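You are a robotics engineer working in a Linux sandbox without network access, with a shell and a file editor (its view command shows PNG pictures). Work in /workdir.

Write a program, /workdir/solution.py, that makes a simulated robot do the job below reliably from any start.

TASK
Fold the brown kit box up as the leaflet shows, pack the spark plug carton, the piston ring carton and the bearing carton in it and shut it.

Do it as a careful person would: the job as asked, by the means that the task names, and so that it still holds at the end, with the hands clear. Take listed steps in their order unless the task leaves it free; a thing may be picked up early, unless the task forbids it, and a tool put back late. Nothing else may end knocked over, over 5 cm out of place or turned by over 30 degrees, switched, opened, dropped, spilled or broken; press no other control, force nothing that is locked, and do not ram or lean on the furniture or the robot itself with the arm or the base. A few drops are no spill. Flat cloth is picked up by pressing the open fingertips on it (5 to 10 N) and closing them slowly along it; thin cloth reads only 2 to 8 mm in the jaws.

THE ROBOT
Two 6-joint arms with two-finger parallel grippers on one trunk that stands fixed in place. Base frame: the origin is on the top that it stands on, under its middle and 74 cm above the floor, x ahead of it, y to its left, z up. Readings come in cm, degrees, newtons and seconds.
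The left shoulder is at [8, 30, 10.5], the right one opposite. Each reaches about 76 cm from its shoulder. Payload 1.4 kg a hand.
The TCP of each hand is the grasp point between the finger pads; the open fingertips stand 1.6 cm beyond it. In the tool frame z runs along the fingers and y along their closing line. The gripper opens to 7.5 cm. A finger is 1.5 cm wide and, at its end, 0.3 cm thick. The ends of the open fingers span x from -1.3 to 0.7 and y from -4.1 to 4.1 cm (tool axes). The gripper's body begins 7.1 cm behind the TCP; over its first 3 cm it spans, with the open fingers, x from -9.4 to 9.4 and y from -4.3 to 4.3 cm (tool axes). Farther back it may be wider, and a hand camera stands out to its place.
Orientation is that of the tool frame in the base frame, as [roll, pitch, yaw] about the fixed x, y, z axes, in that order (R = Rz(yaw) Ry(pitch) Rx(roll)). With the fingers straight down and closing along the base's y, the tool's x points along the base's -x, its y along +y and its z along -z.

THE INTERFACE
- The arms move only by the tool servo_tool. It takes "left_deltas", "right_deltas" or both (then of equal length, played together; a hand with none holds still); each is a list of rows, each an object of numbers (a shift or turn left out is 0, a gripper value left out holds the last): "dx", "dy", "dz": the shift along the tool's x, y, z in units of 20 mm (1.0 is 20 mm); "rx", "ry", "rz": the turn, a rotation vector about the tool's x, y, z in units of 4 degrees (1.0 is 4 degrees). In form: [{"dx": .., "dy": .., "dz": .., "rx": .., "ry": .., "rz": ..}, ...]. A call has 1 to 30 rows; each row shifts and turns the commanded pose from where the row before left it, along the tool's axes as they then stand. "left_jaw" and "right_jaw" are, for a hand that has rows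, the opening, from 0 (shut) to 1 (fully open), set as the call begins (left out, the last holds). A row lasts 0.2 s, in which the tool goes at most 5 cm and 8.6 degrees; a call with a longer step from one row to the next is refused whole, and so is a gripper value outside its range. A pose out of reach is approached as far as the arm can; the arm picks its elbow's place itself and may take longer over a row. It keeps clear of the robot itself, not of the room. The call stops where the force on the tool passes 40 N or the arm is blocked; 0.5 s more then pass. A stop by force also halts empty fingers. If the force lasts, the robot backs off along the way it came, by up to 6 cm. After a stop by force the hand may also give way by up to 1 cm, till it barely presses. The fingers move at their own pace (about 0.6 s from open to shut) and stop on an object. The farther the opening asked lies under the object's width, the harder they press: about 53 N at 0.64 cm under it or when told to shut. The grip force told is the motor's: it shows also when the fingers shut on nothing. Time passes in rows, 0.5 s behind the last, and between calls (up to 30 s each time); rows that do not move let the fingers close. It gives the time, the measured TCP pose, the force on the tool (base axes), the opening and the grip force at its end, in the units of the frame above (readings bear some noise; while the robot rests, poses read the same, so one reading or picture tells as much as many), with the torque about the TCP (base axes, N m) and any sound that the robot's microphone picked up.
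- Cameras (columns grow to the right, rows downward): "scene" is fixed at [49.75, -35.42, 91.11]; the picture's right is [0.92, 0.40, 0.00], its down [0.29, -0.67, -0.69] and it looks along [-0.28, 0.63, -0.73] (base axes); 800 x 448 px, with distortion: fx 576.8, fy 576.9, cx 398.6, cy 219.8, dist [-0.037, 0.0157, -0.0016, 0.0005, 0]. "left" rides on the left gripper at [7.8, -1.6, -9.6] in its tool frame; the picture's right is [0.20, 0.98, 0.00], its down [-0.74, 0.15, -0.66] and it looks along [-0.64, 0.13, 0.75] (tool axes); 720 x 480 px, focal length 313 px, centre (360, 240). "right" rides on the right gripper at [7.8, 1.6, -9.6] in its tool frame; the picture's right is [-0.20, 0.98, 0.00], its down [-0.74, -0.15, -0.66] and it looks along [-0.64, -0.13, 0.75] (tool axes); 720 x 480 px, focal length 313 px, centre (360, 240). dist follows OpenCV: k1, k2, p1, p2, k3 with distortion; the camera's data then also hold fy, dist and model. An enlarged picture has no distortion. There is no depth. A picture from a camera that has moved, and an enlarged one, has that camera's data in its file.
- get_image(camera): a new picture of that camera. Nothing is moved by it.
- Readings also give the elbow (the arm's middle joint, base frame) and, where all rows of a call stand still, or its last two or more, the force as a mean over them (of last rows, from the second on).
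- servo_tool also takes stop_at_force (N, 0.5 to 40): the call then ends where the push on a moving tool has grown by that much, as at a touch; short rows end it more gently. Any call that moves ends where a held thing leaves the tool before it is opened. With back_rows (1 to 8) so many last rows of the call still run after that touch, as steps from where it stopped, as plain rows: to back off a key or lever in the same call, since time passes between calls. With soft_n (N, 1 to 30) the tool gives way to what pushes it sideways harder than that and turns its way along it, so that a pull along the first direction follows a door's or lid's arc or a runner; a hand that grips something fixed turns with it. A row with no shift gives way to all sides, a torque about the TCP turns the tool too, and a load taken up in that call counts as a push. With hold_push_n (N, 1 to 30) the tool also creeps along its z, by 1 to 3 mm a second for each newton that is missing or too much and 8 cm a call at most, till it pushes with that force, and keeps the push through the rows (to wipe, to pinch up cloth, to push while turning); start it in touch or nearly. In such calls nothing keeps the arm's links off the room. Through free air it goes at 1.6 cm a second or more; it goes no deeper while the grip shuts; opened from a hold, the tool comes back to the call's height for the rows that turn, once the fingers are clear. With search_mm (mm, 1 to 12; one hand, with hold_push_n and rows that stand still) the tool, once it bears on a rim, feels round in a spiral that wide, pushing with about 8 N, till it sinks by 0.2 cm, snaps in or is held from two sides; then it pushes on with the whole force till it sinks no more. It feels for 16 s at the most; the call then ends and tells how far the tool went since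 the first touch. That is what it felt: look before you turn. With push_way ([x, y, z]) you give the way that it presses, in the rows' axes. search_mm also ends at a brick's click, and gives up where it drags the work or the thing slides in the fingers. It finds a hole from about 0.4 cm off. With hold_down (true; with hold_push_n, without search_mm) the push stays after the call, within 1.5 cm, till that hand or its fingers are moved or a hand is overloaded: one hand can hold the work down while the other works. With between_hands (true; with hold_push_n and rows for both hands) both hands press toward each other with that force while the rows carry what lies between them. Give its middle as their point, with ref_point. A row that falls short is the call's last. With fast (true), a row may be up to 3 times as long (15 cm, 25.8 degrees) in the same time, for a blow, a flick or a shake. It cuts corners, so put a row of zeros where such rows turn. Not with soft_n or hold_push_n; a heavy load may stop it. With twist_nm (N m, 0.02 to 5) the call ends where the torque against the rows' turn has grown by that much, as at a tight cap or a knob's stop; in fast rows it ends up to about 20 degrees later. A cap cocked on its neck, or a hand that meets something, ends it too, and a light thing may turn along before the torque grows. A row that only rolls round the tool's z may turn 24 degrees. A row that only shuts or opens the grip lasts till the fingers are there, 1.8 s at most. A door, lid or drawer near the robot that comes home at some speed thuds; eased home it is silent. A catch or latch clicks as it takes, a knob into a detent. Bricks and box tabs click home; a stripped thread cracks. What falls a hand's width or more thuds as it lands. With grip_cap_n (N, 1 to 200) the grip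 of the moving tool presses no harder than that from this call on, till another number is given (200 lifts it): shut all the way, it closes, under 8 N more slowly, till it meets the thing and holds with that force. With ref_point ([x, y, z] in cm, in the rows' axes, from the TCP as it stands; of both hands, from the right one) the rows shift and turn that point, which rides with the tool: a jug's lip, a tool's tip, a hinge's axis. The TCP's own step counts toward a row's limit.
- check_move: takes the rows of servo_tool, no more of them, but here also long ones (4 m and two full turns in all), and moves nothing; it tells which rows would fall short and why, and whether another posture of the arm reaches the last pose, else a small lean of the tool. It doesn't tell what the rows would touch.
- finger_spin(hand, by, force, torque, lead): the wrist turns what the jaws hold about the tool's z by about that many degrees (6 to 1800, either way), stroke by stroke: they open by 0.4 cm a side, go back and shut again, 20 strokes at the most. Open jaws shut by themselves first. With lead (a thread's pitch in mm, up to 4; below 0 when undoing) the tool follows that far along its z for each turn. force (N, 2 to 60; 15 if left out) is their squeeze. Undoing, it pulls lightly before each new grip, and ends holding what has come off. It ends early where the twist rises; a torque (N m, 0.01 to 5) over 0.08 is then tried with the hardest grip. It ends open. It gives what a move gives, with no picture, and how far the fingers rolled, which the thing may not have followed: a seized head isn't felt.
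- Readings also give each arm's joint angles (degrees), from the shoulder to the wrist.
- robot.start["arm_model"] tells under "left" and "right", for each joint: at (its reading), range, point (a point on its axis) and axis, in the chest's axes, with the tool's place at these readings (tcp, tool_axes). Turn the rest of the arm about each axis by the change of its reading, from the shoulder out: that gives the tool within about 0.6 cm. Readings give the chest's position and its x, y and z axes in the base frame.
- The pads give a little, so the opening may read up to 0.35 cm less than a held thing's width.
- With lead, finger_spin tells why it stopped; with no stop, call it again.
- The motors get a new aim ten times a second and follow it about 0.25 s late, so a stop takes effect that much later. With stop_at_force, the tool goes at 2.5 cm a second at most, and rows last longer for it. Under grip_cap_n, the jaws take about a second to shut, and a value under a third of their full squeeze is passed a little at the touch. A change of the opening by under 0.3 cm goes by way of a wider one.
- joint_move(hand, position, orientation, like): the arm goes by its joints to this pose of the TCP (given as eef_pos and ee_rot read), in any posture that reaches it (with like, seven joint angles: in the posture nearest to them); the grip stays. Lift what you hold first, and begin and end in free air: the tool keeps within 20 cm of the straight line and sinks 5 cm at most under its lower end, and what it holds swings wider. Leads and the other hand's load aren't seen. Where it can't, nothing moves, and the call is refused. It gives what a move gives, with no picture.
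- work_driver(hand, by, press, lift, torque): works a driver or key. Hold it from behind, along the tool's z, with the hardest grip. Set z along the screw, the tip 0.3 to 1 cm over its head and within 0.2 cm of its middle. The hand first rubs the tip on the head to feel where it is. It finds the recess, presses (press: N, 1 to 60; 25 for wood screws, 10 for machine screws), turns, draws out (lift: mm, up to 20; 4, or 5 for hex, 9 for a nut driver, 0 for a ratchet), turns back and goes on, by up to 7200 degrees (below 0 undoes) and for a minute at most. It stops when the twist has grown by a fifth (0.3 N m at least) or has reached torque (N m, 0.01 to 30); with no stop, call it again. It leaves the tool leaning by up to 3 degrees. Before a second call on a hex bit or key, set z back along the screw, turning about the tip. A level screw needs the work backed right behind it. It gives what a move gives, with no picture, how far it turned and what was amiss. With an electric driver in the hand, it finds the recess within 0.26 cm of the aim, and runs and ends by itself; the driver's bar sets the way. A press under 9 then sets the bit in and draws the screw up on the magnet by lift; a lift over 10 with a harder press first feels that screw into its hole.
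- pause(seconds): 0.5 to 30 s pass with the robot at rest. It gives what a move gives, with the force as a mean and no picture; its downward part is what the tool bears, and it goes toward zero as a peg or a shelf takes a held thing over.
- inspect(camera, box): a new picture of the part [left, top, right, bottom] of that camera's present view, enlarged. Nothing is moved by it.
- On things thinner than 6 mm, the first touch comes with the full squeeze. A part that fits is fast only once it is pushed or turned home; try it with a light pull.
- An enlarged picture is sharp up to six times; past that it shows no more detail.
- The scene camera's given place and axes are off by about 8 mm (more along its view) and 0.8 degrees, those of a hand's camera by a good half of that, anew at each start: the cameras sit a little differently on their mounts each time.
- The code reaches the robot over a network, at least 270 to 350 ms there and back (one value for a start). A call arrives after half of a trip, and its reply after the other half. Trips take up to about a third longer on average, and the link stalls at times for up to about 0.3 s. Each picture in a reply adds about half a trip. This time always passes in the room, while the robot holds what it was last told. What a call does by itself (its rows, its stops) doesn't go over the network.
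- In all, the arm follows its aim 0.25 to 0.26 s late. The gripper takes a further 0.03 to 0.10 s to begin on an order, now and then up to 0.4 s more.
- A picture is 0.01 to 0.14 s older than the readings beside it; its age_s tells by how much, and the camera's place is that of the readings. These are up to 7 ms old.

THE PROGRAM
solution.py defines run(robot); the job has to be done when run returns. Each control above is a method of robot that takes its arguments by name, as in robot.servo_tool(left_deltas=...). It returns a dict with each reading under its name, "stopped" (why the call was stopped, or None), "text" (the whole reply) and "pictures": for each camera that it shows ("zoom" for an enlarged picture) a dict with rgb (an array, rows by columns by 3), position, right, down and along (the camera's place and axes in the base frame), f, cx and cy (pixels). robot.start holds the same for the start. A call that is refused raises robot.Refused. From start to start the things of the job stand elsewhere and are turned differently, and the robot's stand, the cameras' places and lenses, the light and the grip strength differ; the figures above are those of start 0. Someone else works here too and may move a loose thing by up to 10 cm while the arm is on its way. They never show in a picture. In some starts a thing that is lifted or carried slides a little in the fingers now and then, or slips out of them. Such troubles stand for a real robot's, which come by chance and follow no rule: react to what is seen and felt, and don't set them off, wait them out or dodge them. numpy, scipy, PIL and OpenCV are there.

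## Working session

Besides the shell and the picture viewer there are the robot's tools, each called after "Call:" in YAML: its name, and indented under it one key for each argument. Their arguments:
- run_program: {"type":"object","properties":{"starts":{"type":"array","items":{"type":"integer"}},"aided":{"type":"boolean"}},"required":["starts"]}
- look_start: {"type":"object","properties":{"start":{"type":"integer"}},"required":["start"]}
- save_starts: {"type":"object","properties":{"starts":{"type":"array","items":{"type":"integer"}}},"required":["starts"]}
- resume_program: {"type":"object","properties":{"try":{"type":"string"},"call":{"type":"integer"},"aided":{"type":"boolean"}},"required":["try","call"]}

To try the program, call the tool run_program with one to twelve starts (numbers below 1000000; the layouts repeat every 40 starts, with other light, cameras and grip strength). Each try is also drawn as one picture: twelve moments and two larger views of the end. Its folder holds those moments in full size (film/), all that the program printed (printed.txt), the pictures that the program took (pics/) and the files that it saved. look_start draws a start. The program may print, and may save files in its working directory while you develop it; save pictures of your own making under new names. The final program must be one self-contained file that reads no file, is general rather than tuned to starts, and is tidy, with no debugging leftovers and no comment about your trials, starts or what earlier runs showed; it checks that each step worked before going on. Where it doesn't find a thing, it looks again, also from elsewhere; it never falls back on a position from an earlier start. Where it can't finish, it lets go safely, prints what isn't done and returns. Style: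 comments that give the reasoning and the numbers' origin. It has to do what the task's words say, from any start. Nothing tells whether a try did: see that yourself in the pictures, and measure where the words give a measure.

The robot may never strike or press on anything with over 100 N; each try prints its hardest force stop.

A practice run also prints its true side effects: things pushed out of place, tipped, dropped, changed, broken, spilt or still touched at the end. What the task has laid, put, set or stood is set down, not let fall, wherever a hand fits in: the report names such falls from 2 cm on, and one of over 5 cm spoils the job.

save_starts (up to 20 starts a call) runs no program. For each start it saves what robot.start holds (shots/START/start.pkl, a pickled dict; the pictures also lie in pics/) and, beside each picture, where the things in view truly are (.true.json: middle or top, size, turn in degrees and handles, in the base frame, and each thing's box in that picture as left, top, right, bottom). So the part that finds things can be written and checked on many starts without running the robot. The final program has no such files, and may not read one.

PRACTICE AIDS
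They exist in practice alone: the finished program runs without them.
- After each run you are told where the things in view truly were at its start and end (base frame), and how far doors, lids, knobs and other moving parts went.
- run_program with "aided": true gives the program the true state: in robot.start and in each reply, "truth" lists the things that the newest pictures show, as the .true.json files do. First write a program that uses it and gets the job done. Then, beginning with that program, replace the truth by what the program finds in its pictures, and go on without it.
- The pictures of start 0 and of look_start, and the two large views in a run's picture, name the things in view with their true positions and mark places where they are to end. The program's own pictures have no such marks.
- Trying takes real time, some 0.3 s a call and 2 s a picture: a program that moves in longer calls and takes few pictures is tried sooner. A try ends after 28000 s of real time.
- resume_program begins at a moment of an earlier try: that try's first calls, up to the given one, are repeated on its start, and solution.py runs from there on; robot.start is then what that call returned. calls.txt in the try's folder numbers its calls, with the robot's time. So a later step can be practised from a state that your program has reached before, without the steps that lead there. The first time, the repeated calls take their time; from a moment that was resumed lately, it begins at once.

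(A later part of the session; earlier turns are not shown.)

Call:
run_program:
  starts: [15,0,7,35,2,24]
  aided: true

```text
start 15: the program ran to its end; ended at 1130 s after 531 calls; force stops 4, the hardest at 40 N; side effects: kit tray was pushed out of place; picture: runs/050_start15/film.png
truly, at the start (base frame, cm): brown kit box middle [27.0, -10.2, 0.2], turned 138.0 degrees; spark plug carton middle [29.8, 34.4, 1.5], turned 13.0 degrees; brown kit box inside top [26.8, -10.3, 0.3], turned 138.0 degrees; piston ring carton middle [31.6, 26.9, 1.3], turned 13.0 degrees; bearing carton middle [33.6, 18.7, 1.4], turned 13.0 degrees; spares tray middle [31.7, 26.5, 0.5], turned 13.0 degrees; brown kit box left back ear middle [29.3, -25.2, 0.2], turned to 0.0 degrees (shut 90.0, open 0.0); brown kit box left side middle [35.7, -18.2, 0.2], turned to -0.0 degrees (shut 90.0, open 0.0); brown kit box left lid wing middle [22.1, -31.4, 0.2], turned to 0.0 degrees (shut 90.0, open 0.0); brown kit box left front ear middle [42.1, -11.1, 0.2], turned to -0.0 degrees (shut 90.0, open 0.0); brown kit box back wall middle [20.5, -17.3, 0.2], turned to -0.0 degrees (shut 90.0, open 0.0); brown kit box lid middle [14.4, -24.0, 0.2], turned to 0.0 degrees (shut 90.0, open 0.0); brown kit box front wall middle [33.4, -3.1, 0.2], turned to -0.0 degrees (shut 90.0, open 0.0); brown kit box inner wall middle [37.4, 1.3, 0.2], turned to 0.0 degrees (shut 90.0, open 0.0); brown kit box right front ear middle [24.6, 4.7, 0.2], turned to -0.0 degrees (shut 90.0, open 0.0); brown kit box wall top middle [35.4, -0.9, 0.2], turned to -0.0 degrees (shut 90.0, open 0.0)
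truly, at the end (base frame, cm): brown kit box middle [20.6, 0.0, 0.2], turned 173.0 degrees; spark plug carton middle [22.3, 32.3, 1.5], turned 87.0 degrees; brown kit box inside top [20.6, -0.1, 0.3], turned 173.0 degrees; piston ring carton middle [30.0, 31.9, 1.3], turned 87.0 degrees; bearing carton middle [38.4, 31.5, 1.4], turned 87.0 degrees; spares tray middle [30.4, 31.9, 0.5], turned 87.0 degrees; brown kit box left lid wing middle [29.0, -20.0, 0.2], turned to 0.3 degrees (shut 90.0, open 0.0); brown kit box lid flap middle [17.4, -27.0, 0.2], turned to 0.0 degrees (shut 90.0, open 0.0); brown kit box inner wall middle [22.4, 15.3, 0.9], turned to 15.8 degrees (shut 90.0, open 0.0); brown kit box lid middle [18.4, -18.5, 0.2], turned to -0.1 degrees (shut 90.0, open 0.0); brown kit box left back ear middle [31.0, -10.8, 1.1], turned to 0.4 degrees (shut 90.0, open 0.0); brown kit box wall top middle [22.0, 12.5, 0.2], turned to 0.9 degrees (shut 90.0, open 0.0); brown kit box left front ear middle [33.2, 8.1, 1.1], turned to 0.2 degrees (shut 90.0, open 0.0); brown kit box front wall middle [21.7, 9.5, 0.2], turned to 0.1 degrees (shut 90.0, open 0.0); brown kit box back wall middle [19.5, -9.5, 0.2], turned to 0.0 degrees (shut 90.0, open 0.0); brown kit box right lid wing middle [7.8, -17.5, 0.2], turned to 0.2 degrees (shut 90.0, open 0.0)
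truly, parts that move: brown kit box left back ear turns from 90 (shut) to 0 (open) degrees: 0 at the start, 0 to 1 on the way, 0.4 at the end; brown kit box left side turns from 90 (shut) to 0 (open) degrees: -0 at the start, -0.1 to 19.8 on the way, 19.6 at the end; brown kit box left lid wing turns from 90 (shut) to 0 (open) degrees: 0 at the start, 0 to 0.4 on the way, 0.3 at the end; brown kit box left front ear turns from 90 (shut) to 0 (open) degrees: -0 at the start, -0 to 0.4 on the way, 0.2 at the end; brown kit box back wall turns from 90 (shut) to 0 (open) degrees: -0 at the start, -0.2 to 0.2 on the way, 0 at the end; brown kit box lid turns from 90 (shut) to 0 (open) degrees: 0 at the start, -0.3 to 0.1 on the way, -0.1 at the end; brown kit box front wall turns from 90 (shut) to 0 (open) degrees: -0 at the start, -0.2 to 0.4 on the way, 0.1 at the end; brown kit box inner wall turns from 90 (shut) to 0 (open) degrees: 0 at the start, 0 to 42.2 on the way, 15.8 at the end

start 0: the program ran to its end; ended at 131 s after 51 calls; force stops 0; side effects: none; picture: runs/050_start0/film.png
truly, at the start (base frame, cm): brown kit box middle [22.0, 22.9, 0.2], turned 112.0 degrees; spark plug carton middle [17.4, 61.5, 1.5], turned 41.0 degrees; brown kit box inside top [21.9, 22.8, 0.3], turned 112.0 degrees; piston ring carton middle [22.5, 55.7, 1.3], turned 41.0 degrees; bearing carton middle [28.1, 49.3, 1.4], turned 41.0 degrees; brown kit box inner wall middle [36.4, 28.7, 0.2], turned to -0.0 degrees (shut 90.0, open 0.0); brown kit box wall top middle [33.7, 27.6, 0.2], turned to -0.0 degrees (shut 90.0, open 0.0); brown kit box front wall middle [30.9, 26.4, 0.2], turned to -0.0 degrees (shut 90.0, open 0.0); brown kit box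 left front ear middle [35.2, 15.5, 0.2], turned to -0.0 degrees (shut 90.0, open 0.0); brown kit box right front ear middle [26.4, 37.4, 0.2], turned to -0.0 degrees (shut 90.0, open 0.0); brown kit box left side middle [26.4, 11.9, 0.2], turned to -0.0 degrees (shut 90.0, open 0.0); brown kit box right side middle [17.6, 33.8, 0.2], turned to -0.0 degrees (shut 90.0, open 0.0); brown kit box back wall middle [13.1, 19.3, 0.2], turned to -0.0 degrees (shut 90.0, open 0.0); brown kit box left back ear middle [17.6, 8.4, 0.2], turned to 0.0 degrees (shut 90.0, open 0.0); spares tray middle [22.8, 55.4, 0.5], turned 41.0 degrees; brown kit box right back ear middle [8.8, 30.3, 0.2], turned to 0.0 degrees (shut 90.0, open 0.0)
truly, at the end (base frame, cm): brown kit box middle [22.0, 22.9, 0.2], turned 112.0 degrees; spark plug carton middle [17.4, 61.5, 1.5], turned 41.0 degrees; brown kit box inside top [21.9, 22.8, 0.3], turned 112.0 degrees; piston ring carton middle [22.5, 55.7, 1.3], turned 41.0 degrees; bearing carton middle [28.1, 49.3, 1.4], turned 41.0 degrees; brown kit box inner wall middle [36.4, 28.7, 0.2], turned to -0.0 degrees (shut 90.0, open 0.0); brown kit box wall top middle [33.7, 27.6, 0.2], turned to -0.0 degrees (shut 90.0, open 0.0); brown kit box right front ear middle [26.4, 37.4, 0.2], turned to -0.0 degrees (shut 90.0, open 0.0); brown kit box front wall middle [30.9, 26.4, 0.2], turned to -0.0 degrees (shut 90.0, open 0.0); brown kit box right side middle [17.6, 33.8, 0.2], turned to -0.0 degrees (shut 90.0, open 0.0); brown kit box left front ear middle [35.2, 15.5, 0.2], turned to -0.0 degrees (shut 90.0, open 0.0); spares tray middle [22.8, 55.4, 0.5], turned 41.0 degrees; brown kit box left side middle [26.4, 11.9, 0.2], turned to -0.0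 degrees (shut 90.0, open 0.0); brown kit box right back ear middle [8.8, 30.3, 0.2], turned to 0.0 degrees (shut 90.0, open 0.0); brown kit box back wall middle [13.1, 19.3, 0.2], turned to -0.0 degrees (shut 90.0, open 0.0); brown kit box left back ear middle [17.6, 8.4, 0.2], turned to 0.0 degrees (shut 90.0, open 0.0)
truly, parts that move: brown kit box inner wall turns from 90 (shut) to 0 (open) degrees: -0 at the start, -0 to -0 on the way, -0 at the end; brown kit box wall top turns from 90 (shut) to 0 (open) degrees: -0 at the start, -0 to -0 on the way, -0 at the end; brown kit box front wall turns from 90 (shut) to 0 (open) degrees: -0 at the start, -0 to -0 on the way, -0 at the end; brown kit box left front ear turns from 90 (shut) to 0 (open) degrees: -0 at the start, -0 to -0 on the way, -0 at the end; brown kit box right front ear turns from 90 (shut) to 0 (open) degrees: -0 at the start, -0 to -0 on the way, -0 at the end; brown kit box left side turns from 90 (shut) to 0 (open) degrees: -0 at the start, -0 to -0 on the way, -0 at the end; brown kit box right side turns from 90 (shut) to 0 (open) degrees: -0 at the start, -0 to -0 on the way, -0 at the end; brown kit box back wall turns from 90 (shut) to 0 (open) degrees: -0 at the start, -0 to -0 on the way, -0 at the end

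start 7: the program ran to its end; ended at 440 s after 190 calls; force stops 2, the hardest at 40 N; side effects: kit tray was pushed out of place; picture: runs/050_start7/film.png
truly, at the start (base frame, cm): brown kit box middle [15.9, 6.9, 0.2], turned -94.0 degrees; brown kit box inside top [16.1, 6.9, 0.3], turned -94.0 degrees; piston ring carton middle [23.6, -26.5, 1.3], turned 7.0 degrees; bearing carton middle [24.6, -34.8, 1.4], turned 7.0 degrees; brown kit box left lid wing middle [35.6, 16.2, 0.2], turned to 0.0 degrees (shut 90.0, open 0.0); spares tray middle [23.6, -26.9, 0.5], turned 7.0 degrees; red work t-shirt middle [56.8, 39.7, 4.4], its own corners (two of the hem, then the upper outer ends) [[66.2, 40.5, 0.4], [55.8, 37.8, 0.2], [64.9, 52.6, 1.2], [63.7, 33.8, 0.1]], the middle of its top edge [45.8, 42.9, 0.4], 12% lying open; brown kit box left back ear middle [26.3, 18.0, 0.2], turned to 0.0 degrees (shut 90.0, open 0.0); blue work shorts middle [56.6, -40.1, 3.4], its own corners (two of the hem, then the upper outer ends) [[61.2, -41.1, 0.1], [60.3, -28.2, 0.1], [49.9, -28.3, 0.5], [47.3, -43.1, 0.2]], the middle of its top edge [54.6, -32.5, 0.1], 18% lying open; brown kit box lid middle [34.5, 5.5, 0.2], turned to -0.0 degrees (shut 90.0, open 0.0); brown kit box lid flap middle [43.1, 4.9, 0.2], turned to 0.0 degrees (shut 90.0, open 0.0); brown kit box left side middle [16.8, 18.7, 0.2], turned to -0.0 degrees (shut 90.0, open 0.0); brown kit box right lid wing middle [34.0, -5.1, 0.2], turned to 0.0 degrees (shut 90.0, open 0.0); brown kit box back wall middle [25.5, 6.2, 0.2], turned to -0.0 degrees (shut 90.0, open 0.0); brown kit box right back ear middle [24.5, -5.6, 0.2], turned to 0.0 degrees (shut 90.0, open 0.0);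 box folding leaflet middle [58.4, 2.5, 13.3], turned -97.0 degrees
truly, at the end (base frame, cm): brown kit box middle [24.8, 3.9, 0.2], turned -9.0 degrees; spark plug carton middle [21.7, -31.1, 1.5], turned 87.0 degrees; brown kit box inside top [24.8, 4.1, 0.3], turned -9.0 degrees; piston ring carton middle [29.5, -31.5, 1.3], turned 87.0 degrees; bearing carton middle [37.9, -32.0, 1.4], turned 87.0 degrees; spares tray middle [29.9, -31.5, 0.5], turned 87.0 degrees; brown kit box lid flap middle [29.2, 30.7, 0.2], turned to 0.4 degrees (shut 90.0, open 0.0); brown kit box lid middle [27.8, 22.3, 0.2], turned to -0.0 degrees (shut 90.0, open 0.0); brown kit box right lid wing middle [38.4, 20.8, 0.2], turned to 0.9 degrees (shut 90.0, open 0.0); brown kit box left lid wing middle [17.3, 24.3, 0.2], turned to 0.5 degrees (shut 90.0, open 0.0); blue work shorts middle [56.6, -40.1, 3.4], its own corners (two of the hem, then the upper outer ends) [[61.2, -41.1, 0.1], [60.3, -28.2, 0.1], [49.9, -28.3, 0.5], [47.3, -43.1, 0.2]], the middle of its top edge [54.6, -32.5, 0.1], 18% lying open; red work t-shirt middle [56.8, 39.7, 4.4], its own corners (two of the hem, then the upper outer ends) [[66.2, 40.5, 0.4], [55.8, 37.8, 0.2], [64.9, 52.6, 1.2], [63.7, 33.8, 0.1]], the middle of its top edge [45.8, 42.9, 0.4], 12% lying open; brown kit box back wall middle [26.3, 13.3, 0.2], turned to 0.0 degrees (shut 90.0, open 0.0); brown kit box right back ear middle [38.0, 11.3, 0.2], turned to 0.6 degrees (shut 90.0, open 0.0); brown kit box inner wall middle [22.3, -11.2, 1.2], turned to 23.8 degrees (shut 90.0, open 0.0); brown kit box right front ear middle [34.9, -7.4, 0.2], turned to 0.4 degrees (shut 90.0, open 0.0)
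truly, parts that move: brown kit box left lid wing turns from 90 (shut) to 0 (open) degrees: 0 at the start, 0 to 0.5 on the way, 0.5 at the end; brown kit box left back ear turns from 90 (shut) to 0 (open) degrees: 0 at the start, 0 to 0.2 on the way, 0.2 at the end; brown kit box lid turns from 90 (shut) to 0 (open) degrees: -0 at the start, -0 to 0.2 on the way, -0 at the end; brown kit box lid flap turns from 90 (shut) to 0 (open) degrees: 0 at the start, 0 to 0.4 on the way, 0.4 at the end; brown kit box left side turns from 90 (shut) to 0 (open) degrees: -0 at the start, -0 to 0.3 on the way, 0.2 at the end; brown kit box right lid wing turns from 90 (shut) to 0 (open) degrees: 0 at the start, 0 to 0.9 on the way, 0.9 at the end; brown kit box back wall turns from 90 (shut) to 0 (open) degrees: -0 at the start, -0.2 to 0.2 on the way, 0 at the end; brown kit box right back ear turns from 90 (shut) to 0 (open) degrees: 0 at the start, 0 to 0.8 on the way, 0.6 at the end

start 35: the program ran to its end; ended at 569 s after 239 calls; force stops 5, the hardest at 40 N; side effects: kit tray was pushed out of place; picture: runs/050_start35/film.png
truly, at the start (base frame, cm): brown kit box middle [16.2, 47.4, 0.2], turned 176.0 degrees; spark plug carton middle [24.4, 12.8, 1.5], turned 20.0 degrees; brown kit box inside top [16.1, 47.2, 0.3], turned 176.0 degrees; piston ring carton middle [27.2, 5.5, 1.3], turned 20.0 degrees; bearing carton middle [30.1, -2.4, 1.4], turned 20.0 degrees; brown kit box left lid wing middle [25.4, 27.7, 0.2], turned to 0.0 degrees (shut 90.0, open 0.0); brown kit box left back ear middle [27.2, 37.0, 0.2], turned to 0.0 degrees (shut 90.0, open 0.0); brown kit box left side middle [27.9, 46.4, 0.2], turned to -0.0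 degrees (shut 90.0, open 0.0); box folding leaflet middle [59.0, 46.6, 13.3], turned -96.0 degrees; brown kit box lid middle [14.7, 28.8, 0.2], turned to 0.0 degrees (shut 90.0, open 0.0); brown kit box back wall middle [15.4, 37.8, 0.2], turned to -0.0 degrees (shut 90.0, open 0.0); brown kit box lid flap middle [14.1, 20.2, 0.2], turned to 0.0 degrees (shut 90.0, open 0.0); spares tray middle [27.3, 5.1, 0.5], turned 20.0 degrees; brown kit box left front ear middle [28.7, 55.9, 0.2], turned to -0.0 degrees (shut 90.0, open 0.0); blue work shorts middle [56.6, -0.1, 3.4], its own corners (two of the hem, then the upper outer ends) [[61.2, -1.1, 0.1], [60.3, 11.8, 0.1], [49.9, 11.7, 0.5], [47.3, -3.1, 0.2]], the middle of its top edge [54.6, 7.5, 0.1], 18% lying open; brown kit box right lid wing middle [4.1, 29.3, 0.2], turned to 0.0 degrees (shut 90.0, open 0.0)
truly, at the end (base frame, cm): brown kit box middle [25.8, -0.2, 0.2], turned 49.0 degrees; spark plug carton middle [21.4, -30.1, 1.5], turned 88.0 degrees; brown kit box inside top [25.6, -0.1, 0.3], turned 49.0 degrees; piston ring carton middle [29.3, -30.2, 1.3], turned 89.0 degrees; bearing carton middle [37.6, -30.5, 1.4], turned 88.0 degrees; spares tray middle [29.6, -30.2, 0.5], turned 89.0 degrees; brown kit box left front ear middle [25.2, -15.2, 1.1], turned to 0.4 degrees (shut 90.0, open 0.0); brown kit box right lid wing middle [18.6, 20.3, 0.2], turned to 0.8 degrees (shut 90.0, open 0.0); brown kit box right back ear middle [25.5, 13.7, 2.8], turned to -18.9 degrees (shut 90.0, open 0.0); brown kit box inner wall middle [37.3, -10.4, 0.8], turned to 14.2 degrees (shut 90.0, open 0.0); box folding leaflet middle [59.0, 46.6, 13.3], turned -96.0 degrees; brown kit box wall top middle [35.2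, -8.5, 0.2], turned to 0.7 degrees (shut 90.0, open 0.0); brown kit box right side middle [31.9, 6.8, 2.8], turned to 87.6 degrees (shut 90.0, open 0.0); brown kit box front wall middle [33.0, -6.5, 0.2], turned to 0.1 degrees (shut 90.0, open 0.0); brown kit box left side middle [18.1, -8.9, 1.1], turned to 20.3 degrees (shut 90.0, open 0.0); brown kit box lid middle [11.8, 12.1, 0.2], turned to 0.0 degrees (shut 90.0, open 0.0)
truly, parts that move: brown kit box left lid wing turns from 90 (shut) to 0 (open) degrees: 0 at the start, 0 to 1.1 on the way, 1 at the end; brown kit box left back ear turns from 90 (shut) to 0 (open) degrees: 0 at the start, 0 to 1.1 on the way, 0.6 at the end; brown kit box left side turns from 90 (shut) to 0 (open) degrees: -0 at the start, -0.1 to 42.5 on the way, 20.3 at the end; brown kit box lid turns from 90 (shut) to 0 (open) degrees: 0 at the start, -0.2 to 0.2 on the way, 0 at the end; brown kit box back wall turns from 90 (shut) to 0 (open) degrees: -0 at the start, -0.3 to 0.2 on the way, 0 at the end; brown kit box lid flap turns from 90 (shut) to 0 (open) degrees: 0 at the start, 0 to 0.8 on the way, 0.8 at the end; brown kit box left front ear turns from 90 (shut) to 0 (open) degrees: -0 at the start, -0 to 0.9 on the way, 0.4 at the end; brown kit box right lid wing turns from 90 (shut) to 0 (open) degrees: 0 at the start, 0 to 0.9 on the way, 0.8 at the end

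start 2: the program ran to its end; ended at 1205 s after 559 calls; force stops 3, the hardest at 40 N; side effects: kit tray was pushed out of place; picture: runs/050_start2/film.png
truly, at the start (base frame, cm): brown kit box middle [20.4, -7.3, 0.2], turned 59.0 degrees; spark plug carton middle [26.6, 15.8, 1.5], turned 155.0 degrees; brown kit box inside top [20.3, -7.3, 0.3], turned 59.0 degrees; piston ring carton middle [29.9, 22.9, 1.3], turned 155.0 degrees; bearing carton middle [33.5, 30.5, 1.4], turned 155.0 degrees; spares tray middle [30.1, 23.2, 0.5], turned 155.0 degrees; brown kit box inner wall middle [33.7, -15.3, 0.2], turned to -0.0 degrees (shut 90.0, open 0.0); brown kit box wall top middle [31.2, -13.8, 0.2], turned to -0.0 degrees (shut 90.0, open 0.0); brown kit box left front ear middle [22.5, -22.4, 0.2], turned to -0.0 degrees (shut 90.0, open 0.0); brown kit box front wall middle [28.6, -12.3, 0.2], turned to -0.0 degrees (shut 90.0, open 0.0); brown kit box left side middle [14.3, -17.5, 0.2], turned to -0.0 degrees (shut 90.0, open 0.0); brown kit box right front ear middle [34.6, -2.1, 0.2], turned to -0.0 degrees (shut 90.0, open 0.0); brown kit box right side middle [26.5, 2.8, 0.2], turned to -0.0 degrees (shut 90.0, open 0.0); brown kit box right lid wing middle [9.6, 11.5, 0.2], turned to 0.0 degrees (shut 90.0, open 0.0); brown kit box left back ear middle [6.2, -12.6, 0.2], turned to 0.0 degrees (shut 90.0, open 0.0); brown kit box back wall middle [12.2, -2.4, 0.2], turned to -0.0 degrees (shut 90.0, open 0.0)
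truly, at the end (base frame, cm): brown kit box middle [20.7, -2.0, 0.2], turned 170.0 degrees; spark plug carton middle [22.6, 30.1, 1.5], turned 92.0 degrees; brown kit box inside top [20.6, -2.2, 0.3], turned 170.0 degrees; piston ring carton middle [30.4, 30.3, 1.3], turned 92.0 degrees; bearing carton middle [38.8, 30.6, 1.4], turned 92.0 degrees; spares tray middle [30.7, 30.4, 0.5], turned 92.0 degrees; brown kit box left lid wing middle [27.8, -22.6, 0.2], turned to 0.5 degrees (shut 90.0, open 0.0); brown kit box lid flap middle [15.8, -28.8, 0.2], turned to 0.4 degrees (shut 90.0, open 0.0); brown kit box left back ear middle [30.4, -13.5, 1.1], turned to 0.6 degrees (shut 90.0, open 0.0); brown kit box lid middle [17.3, -20.4, 0.2], turned to -0.0 degrees (shut 90.0, open 0.0); brown kit box inner wall middle [23.4, 13.1, 0.9], turned to 15.7 degrees (shut 90.0, open 0.0); brown kit box wall top middle [22.9, 10.3, 0.2], turned to 0.8 degrees (shut 90.0, open 0.0); brown kit box back wall middle [19.0, -11.5, 0.2], turned to 0.0 degrees (shut 90.0, open 0.0); brown kit box left front ear middle [33.8, 5.2, 1.1], turned to 0.3 degrees (shut 90.0, open 0.0); brown kit box front wall middle [22.4, 7.4, 0.2], turned to 0.2 degrees (shut 90.0, open 0.0); brown kit box left side middle [32.1, -4.1, 1.1], turned to 21.4 degrees (shut 90.0, open 0.0)
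truly, parts that move: brown kit box inner wall turns from 90 (shut) to 0 (open) degrees: -0 at the start, -0.1 to 39.6 on the way, 15.7 at the end; brown kit box wall top turns from 90 (shut) to 0 (open) degrees: -0 at the start, -0.1 to 10 on the way, 0.8 at the end; brown kit box left front ear turns from 90 (shut) to 0 (open) degrees: -0 at the start, -0 to 0.8 on the way, 0.3 at the end; brown kit box front wall turns from 90 (shut) to 0 (open) degrees: -0 at the start, -0.5 to 0.5 on the way, 0.2 at the end; brown kit box left side turns from 90 (shut) to 0 (open) degrees: -0 at the start, -0.1 to 49.6 on the way, 21.4 at the end; brown kit box right front ear turns from 90 (shut) to 0 (open) degrees: -0 at the start, -0 to 0.6 on the way, 0.4 at the end; brown kit box right side turns from 90 (shut) to 0 (open) degrees: -0 at the start, -0.1 to 0.2 on the way, 0.2 at the end; brown kit box right lid wing turns from 90 (shut) to 0 (open) degrees: 0 at the start, 0 to 0.4 on the way, 0.4 at the end

start 24: the program ran to its end; ended at 679 s after 302 calls; force stops 6, the hardest at 42 N; side effects: kit tray was pushed out of place; picture: runs/050_start24/film.png
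truly, at the start (base frame, cm): brown kit box middle [16.4, 4.1, 0.2], turned -114.0 degrees; spark plug carton middle [19.5, -23.1, 1.5], turned 80.0 degrees; brown kit box inside top [16.5, 4.1, 0.3], turned -114.0 degrees; piston ring carton middle [27.2, -24.5, 1.3], turned 80.0 degrees; bearing carton middle [35.5, -25.9, 1.4], turned 80.0 degrees; spares tray middle [27.6, -24.5, 0.5], turned 80.0 degrees; blue work shorts middle [56.6, -30.1, 3.4], its own corners (two of the hem, then the upper outer ends) [[61.2, -31.1, 0.1], [60.3, -18.2, 0.1], [49.9, -18.3, 0.5], [47.3, -33.1, 0.2]], the middle of its top edge [54.6, -22.5, 0.1], 18% lying open; brown kit box right lid wing middle [29.4, -13.3, 0.2], turned to 0.0 degrees (shut 90.0, open 0.0); brown kit box left back ear middle [29.8, 11.1, 0.2], turned to 0.0 degrees (shut 90.0, open 0.0); box folding leaflet middle [58.2, 11.7, 13.3], turned -97.0 degrees; brown kit box left lid wing middle [38.0, 6.3, 0.2], turned to 0.0 degrees (shut 90.0, open 0.0); brown kit box lid flap middle [41.3, -6.8, 0.2], turned to 0.0 degrees (shut 90.0, open 0.0); brown kit box left side middle [21.1, 14.9, 0.2], turned to -0.0 degrees (shut 90.0, open 0.0); red work t-shirt middle [56.8, 49.7, 4.4], its own corners (two of the hem, then the upper outer ends) [[66.2, 50.5, 0.4], [55.8, 47.8, 0.2], [64.9, 62.6, 1.2], [63.7, 43.8, 0.1]], the middle of its top edge [45.8, 52.9, 0.4], 12% lying open; brown kit box lid middle [33.4, -3.4, 0.2], turned to -0.0 degrees (shut 90.0, open 0.0); brown kit box right back ear middle [20.3, -10.5, 0.2], turned to 0.0 degrees (shut 90.0, open 0.0)
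truly, at the end (base frame, cm): brown kit box middle [22.4, 8.7, 0.2], turned -30.0 degrees; spark plug carton middle [21.9, -30.1, 1.5], turned 91.0 degrees; brown kit box inside top [22.5, 8.8, 0.3], turned -30.0 degrees; piston ring carton middle [29.7, -30.0, 1.3], turned 91.0 degrees; bearing carton middle [38.0, -29.9, 1.4], turned 91.0 degrees; brown kit box lid flap middle [36.0, 32.3, 0.2], turned to 0.7 degrees (shut 90.0, open 0.0); spares tray middle [30.1, -30.0, 0.5], turned 91.0 degrees; brown kit box lid middle [31.7, 24.8, 0.2], turned to -0.0 degrees (shut 90.0, open 0.0); brown kit box left lid wing middle [22.6, 30.4, 0.2], turned to 0.7 degrees (shut 90.0, open 0.0); brown kit box right lid wing middle [41.1, 19.7, 0.2], turned to 0.8 degrees (shut 90.0, open 0.0); brown kit box back wall middle [27.2, 17.0, 0.2], turned to -0.0 degrees (shut 90.0, open 0.0); blue work shorts middle [56.6, -30.1, 3.4], its own corners (two of the hem, then the upper outer ends) [[61.2, -31.1, 0.1], [60.3, -18.2, 0.1], [49.9, -18.3, 0.5], [47.3, -33.1, 0.2]], the middle of its top edge [54.6, -22.5, 0.1], 18% lying open; brown kit box left back ear middle [16.9, 22.8, 0.2], turned to 0.1 degrees (shut 90.0, open 0.0); brown kit box right back ear middle [37.3, 11.1, 1.0], turned to 0.3 degrees (shut 90.0, open 0.0); red work t-shirt middle [56.8, 49.7, 4.4], its own corners (two of the hem, then the upper outer ends) [[66.2, 50.5, 0.4], [55.8, 47.8, 0.2], [64.9, 62.6, 1.2], [63.7, 43.8, 0.1]], the middle of its top edge [45.8, 52.9, 0.4], 12% lying open; brown kit box right front ear middle [27.8, -5.4, 1.0], turned to 0.7 degrees (shut 90.0, open 0.0)
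truly, parts that move: brown kit box right lid wing turns from 90 (shut) to 0 (open) degrees: 0 at the start, 0 to 0.8 on the way, 0.8 at the end; brown kit box left back ear turns from 90 (shut) to 0 (open) degrees: 0 at the start, 0 to 0.2 on the way, 0.1 at the end; brown kit box left lid wing turns from 90 (shut) to 0 (open) degrees: 0 at the start, 0 to 0.8 on the way, 0.7 at the end; brown kit box lid flap turns from 90 (shut) to 0 (open) degrees: 0 at the start, 0 to 0.8 on the way, 0.7 at the end; brown kit box left side turns from 90 (shut) to 0 (open) degrees: -0 at the start, -0 to 0.4 on the way, 0.3 at the end; brown kit box lid turns from 90 (shut) to 0 (open) degrees: -0 at the start, -0.2 to 0.4 on the way, -0 at the end; brown kit box right back ear turns from 90 (shut) to 0 (open) degrees: 0 at the start, 0 to 1.2 on the way, 0.3 at the end; brown kit box left front ear turns from 90 (shut) to 0 (open) degrees: -0 at the start, -0 to 0.4 on the way, 0.2 at the end
```

```bash
cd /workdir; cat /tmp/lj_a.txt; for n in 0 7; do echo "[$n]"; cut -c1-170 runs/050_start$n/out.txt; done
```

```text
35 501s move box:12  > :36 TOUCH:3 TIGHT:3 TROUBLE the inner wall's tabs do not click into their slots END clock 1445
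15 408s move box:9  > :35 TOUCH:5 TROUBLE the inner wall's tabs do not click into their slots END clock 1022
[0]
== 0 find the things and make room call 0 clock 0
12 search [20.4,22.6,110.7]
25 look l100/203 r99/194 l100/184 r100/166 l100/163 r100/185 [21.2,23.1,113] d[-0.8,0.2,1]
27 spot yellow NONE  z 1.5 0
29 spot yellow NONE  z 1.5 0
42 spot yellow NONE  z 1.5 0
44 spot yellow NONE  z 1.5 0
46 spot yellow NONE  z 1.5 0
48 spot yellow NONE  z 1.5 0
TROUBLE the yellow carton is not to be seen
END clock 130 iw=-0 wt=-0 fw=-0 lfe=-0 rfe=-0 ls=-0 rs=-0 bw=-0 lbe=0 rbe=0 llw=0 lid=-0 rlw=0
[7]
== 0 find the things and make room call 0 clock 0
12 search [14.6,6.7,-96.3]
25 look l97/184 r97/174 l100/202 r99/188 l97/206 r99/201 [15.1,6.8,-94.6] d[-0.8,-0.1,-0.6]
27 spot yellow NONE  z 1.5 0
29 spot yellow NONE  z 1.5 0
43 spot yellow [22.4,-18.8,-173] d[-0.2,-0.1,0] z 1.5 0
45 spot blue [23.1,-26.6,-263] d[-0.5,-0.1,0] z 1.3 0
47 spot green [24,-35.1,-174.5] d[-0.6,-0.3,-1.5] z 1.4 0
49 spot black [23.1,-26.9,-173] d[-0.5,0,0] z 0.5 0
49 move tray to [29.5,-31,-90]
51 spot black NONE  z 0.5 0
59 spot black [28.7,-31.7,-93] d[-1.2,-0.2,0] z 0.5 0
61 look l97/181 [15.2,6.9,-94.3] d[-0.7,0,-0.3]
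61 move box to [24,0,0]
73 look r99/217 [19.8,3.7,-40.5] d[-0.8,-0.2,-0.5]
85 look r100/250 [22.5,0.7,-13.8] d[-1,-0.2,-0.8]
  ! 89 ['stopped in row 4 (left hand): the force on the tool passed its limit at 40 N (the readings are from after the stop); the commanded pose is now the measured one']
Backing off: stopped in row 4 (left hand): the force on the tool passed its limit at 40 N (the readings are from after the stop); the commanded pose is now the measured o
92 look l99/226 [22.7,0.9,-13.5] d[-0.8,-0.1,-0.5]
104 look r100/251 [23.3,0.1,-8.8] d[-1,-0.3,-0.8]
116 look r100/251 [23.6,-0.1,-7.4] d[-0.9,-0.3,-0.4]
128 look r100/250 [23.7,-0.1,-6.3] d[-0.9,-0.2,-0.3]
145 look l99/224 r100/238 l100/206 r100/222 l99/190 r99/214 l100/246 r96/179 [23.7,0,-6.2] d[-0.9,-0.1,-0.2]
errors [0.5,0.7,0.5,0.4,0.8,1.7,-0.2,0,-0.1,0.1,-1.2,0,-0.1,0.1,0.2,0.1,0.2,0.1] [-0.5,0.5,0.2,2.6,-1.1,-1.3,0.2,-0,-0.3,-0.2,-0.8,0,0.7,0,0.7,0.1,0.1,-0.2]
== 1 raise the sides call 145 clock 325
145 > pinch_up iw left 1 0 -3 room 2.1
  ! 151 ["left hand out of reach, approached as far as the arm can: row 7 (row 7: the arm would meet the robot's body; short by 0.8 cm and 1.0 degrees)"]
Backing off: a pose was out of reach
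154 look l100/103 [23.7,0.2,-6] d[0,0.2,0.2] iw=-0(-0)
154 > pinch_up iw left 1 0 -3 room 2.2
  ! 158 ['stopped in row 3 (left hand): the force on the tool passed its limit at 40 N (the readings are from after the stop); the commanded pose is now the measured one'
Backing off: stopped in row 3 (left hand): the force on the tool passed its limit at 40 N (the readings are from after the stop); the commanded pose is now the measured o
161 look l100/102 [23.7,0.4,-6.1] d[-0.1,0.2,0.1] iw=-1(-0)
161 > pinch_up iw left 1 0 -3 room 2.1
  ! 167 ['stopped in row 20 (left hand): the arm was blocked (hand on something outside); the commanded pose is now the measured one']
Backing off: stopped in row 20 (left hand): the arm was blocked (hand on something outside); the commanded pose is now the measured one
170 look l100/68 [23.7,1.6,-8.4] d[-0.1,0.2,-0.2] iw=8(11)
170 > pinch_up iw left -1 10 0 room 2.4
  ! 176 ['stopped in row 15 (left hand): the arm was blocked (hand on something outside); the commanded pose is now the measured one']
Backing off: stopped in row 15 (left hand): the arm was blocked (hand on something outside); the commanded pose is now the measured one
179 look l98/182 [23.8,2.3,-8.6] d[0,0,0.6]
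179 > pinch_up iw left -1 10 0 room 2.9
  ! 185 ['stopped in row 15 (left hand): the arm was blocked; the commanded pose is now the measured one']
Backing off: stopped in row 15 (left hand): the arm was blocked; the commanded pose is now the measured one
188 look l100/152 [23.8,3.9,-9.3] d[-0.1,0.1,-0.1] iw=24(24)
TROUBLE the inner wall does not come off the bench
END clock 440 llw=0 lbe=0 lid=-0 lf=0 ls=0 rlw=1 bw=0 rbe=1 lfe=0 fw=-0 wt=0 rs=0 rfe=0 iw=24
```

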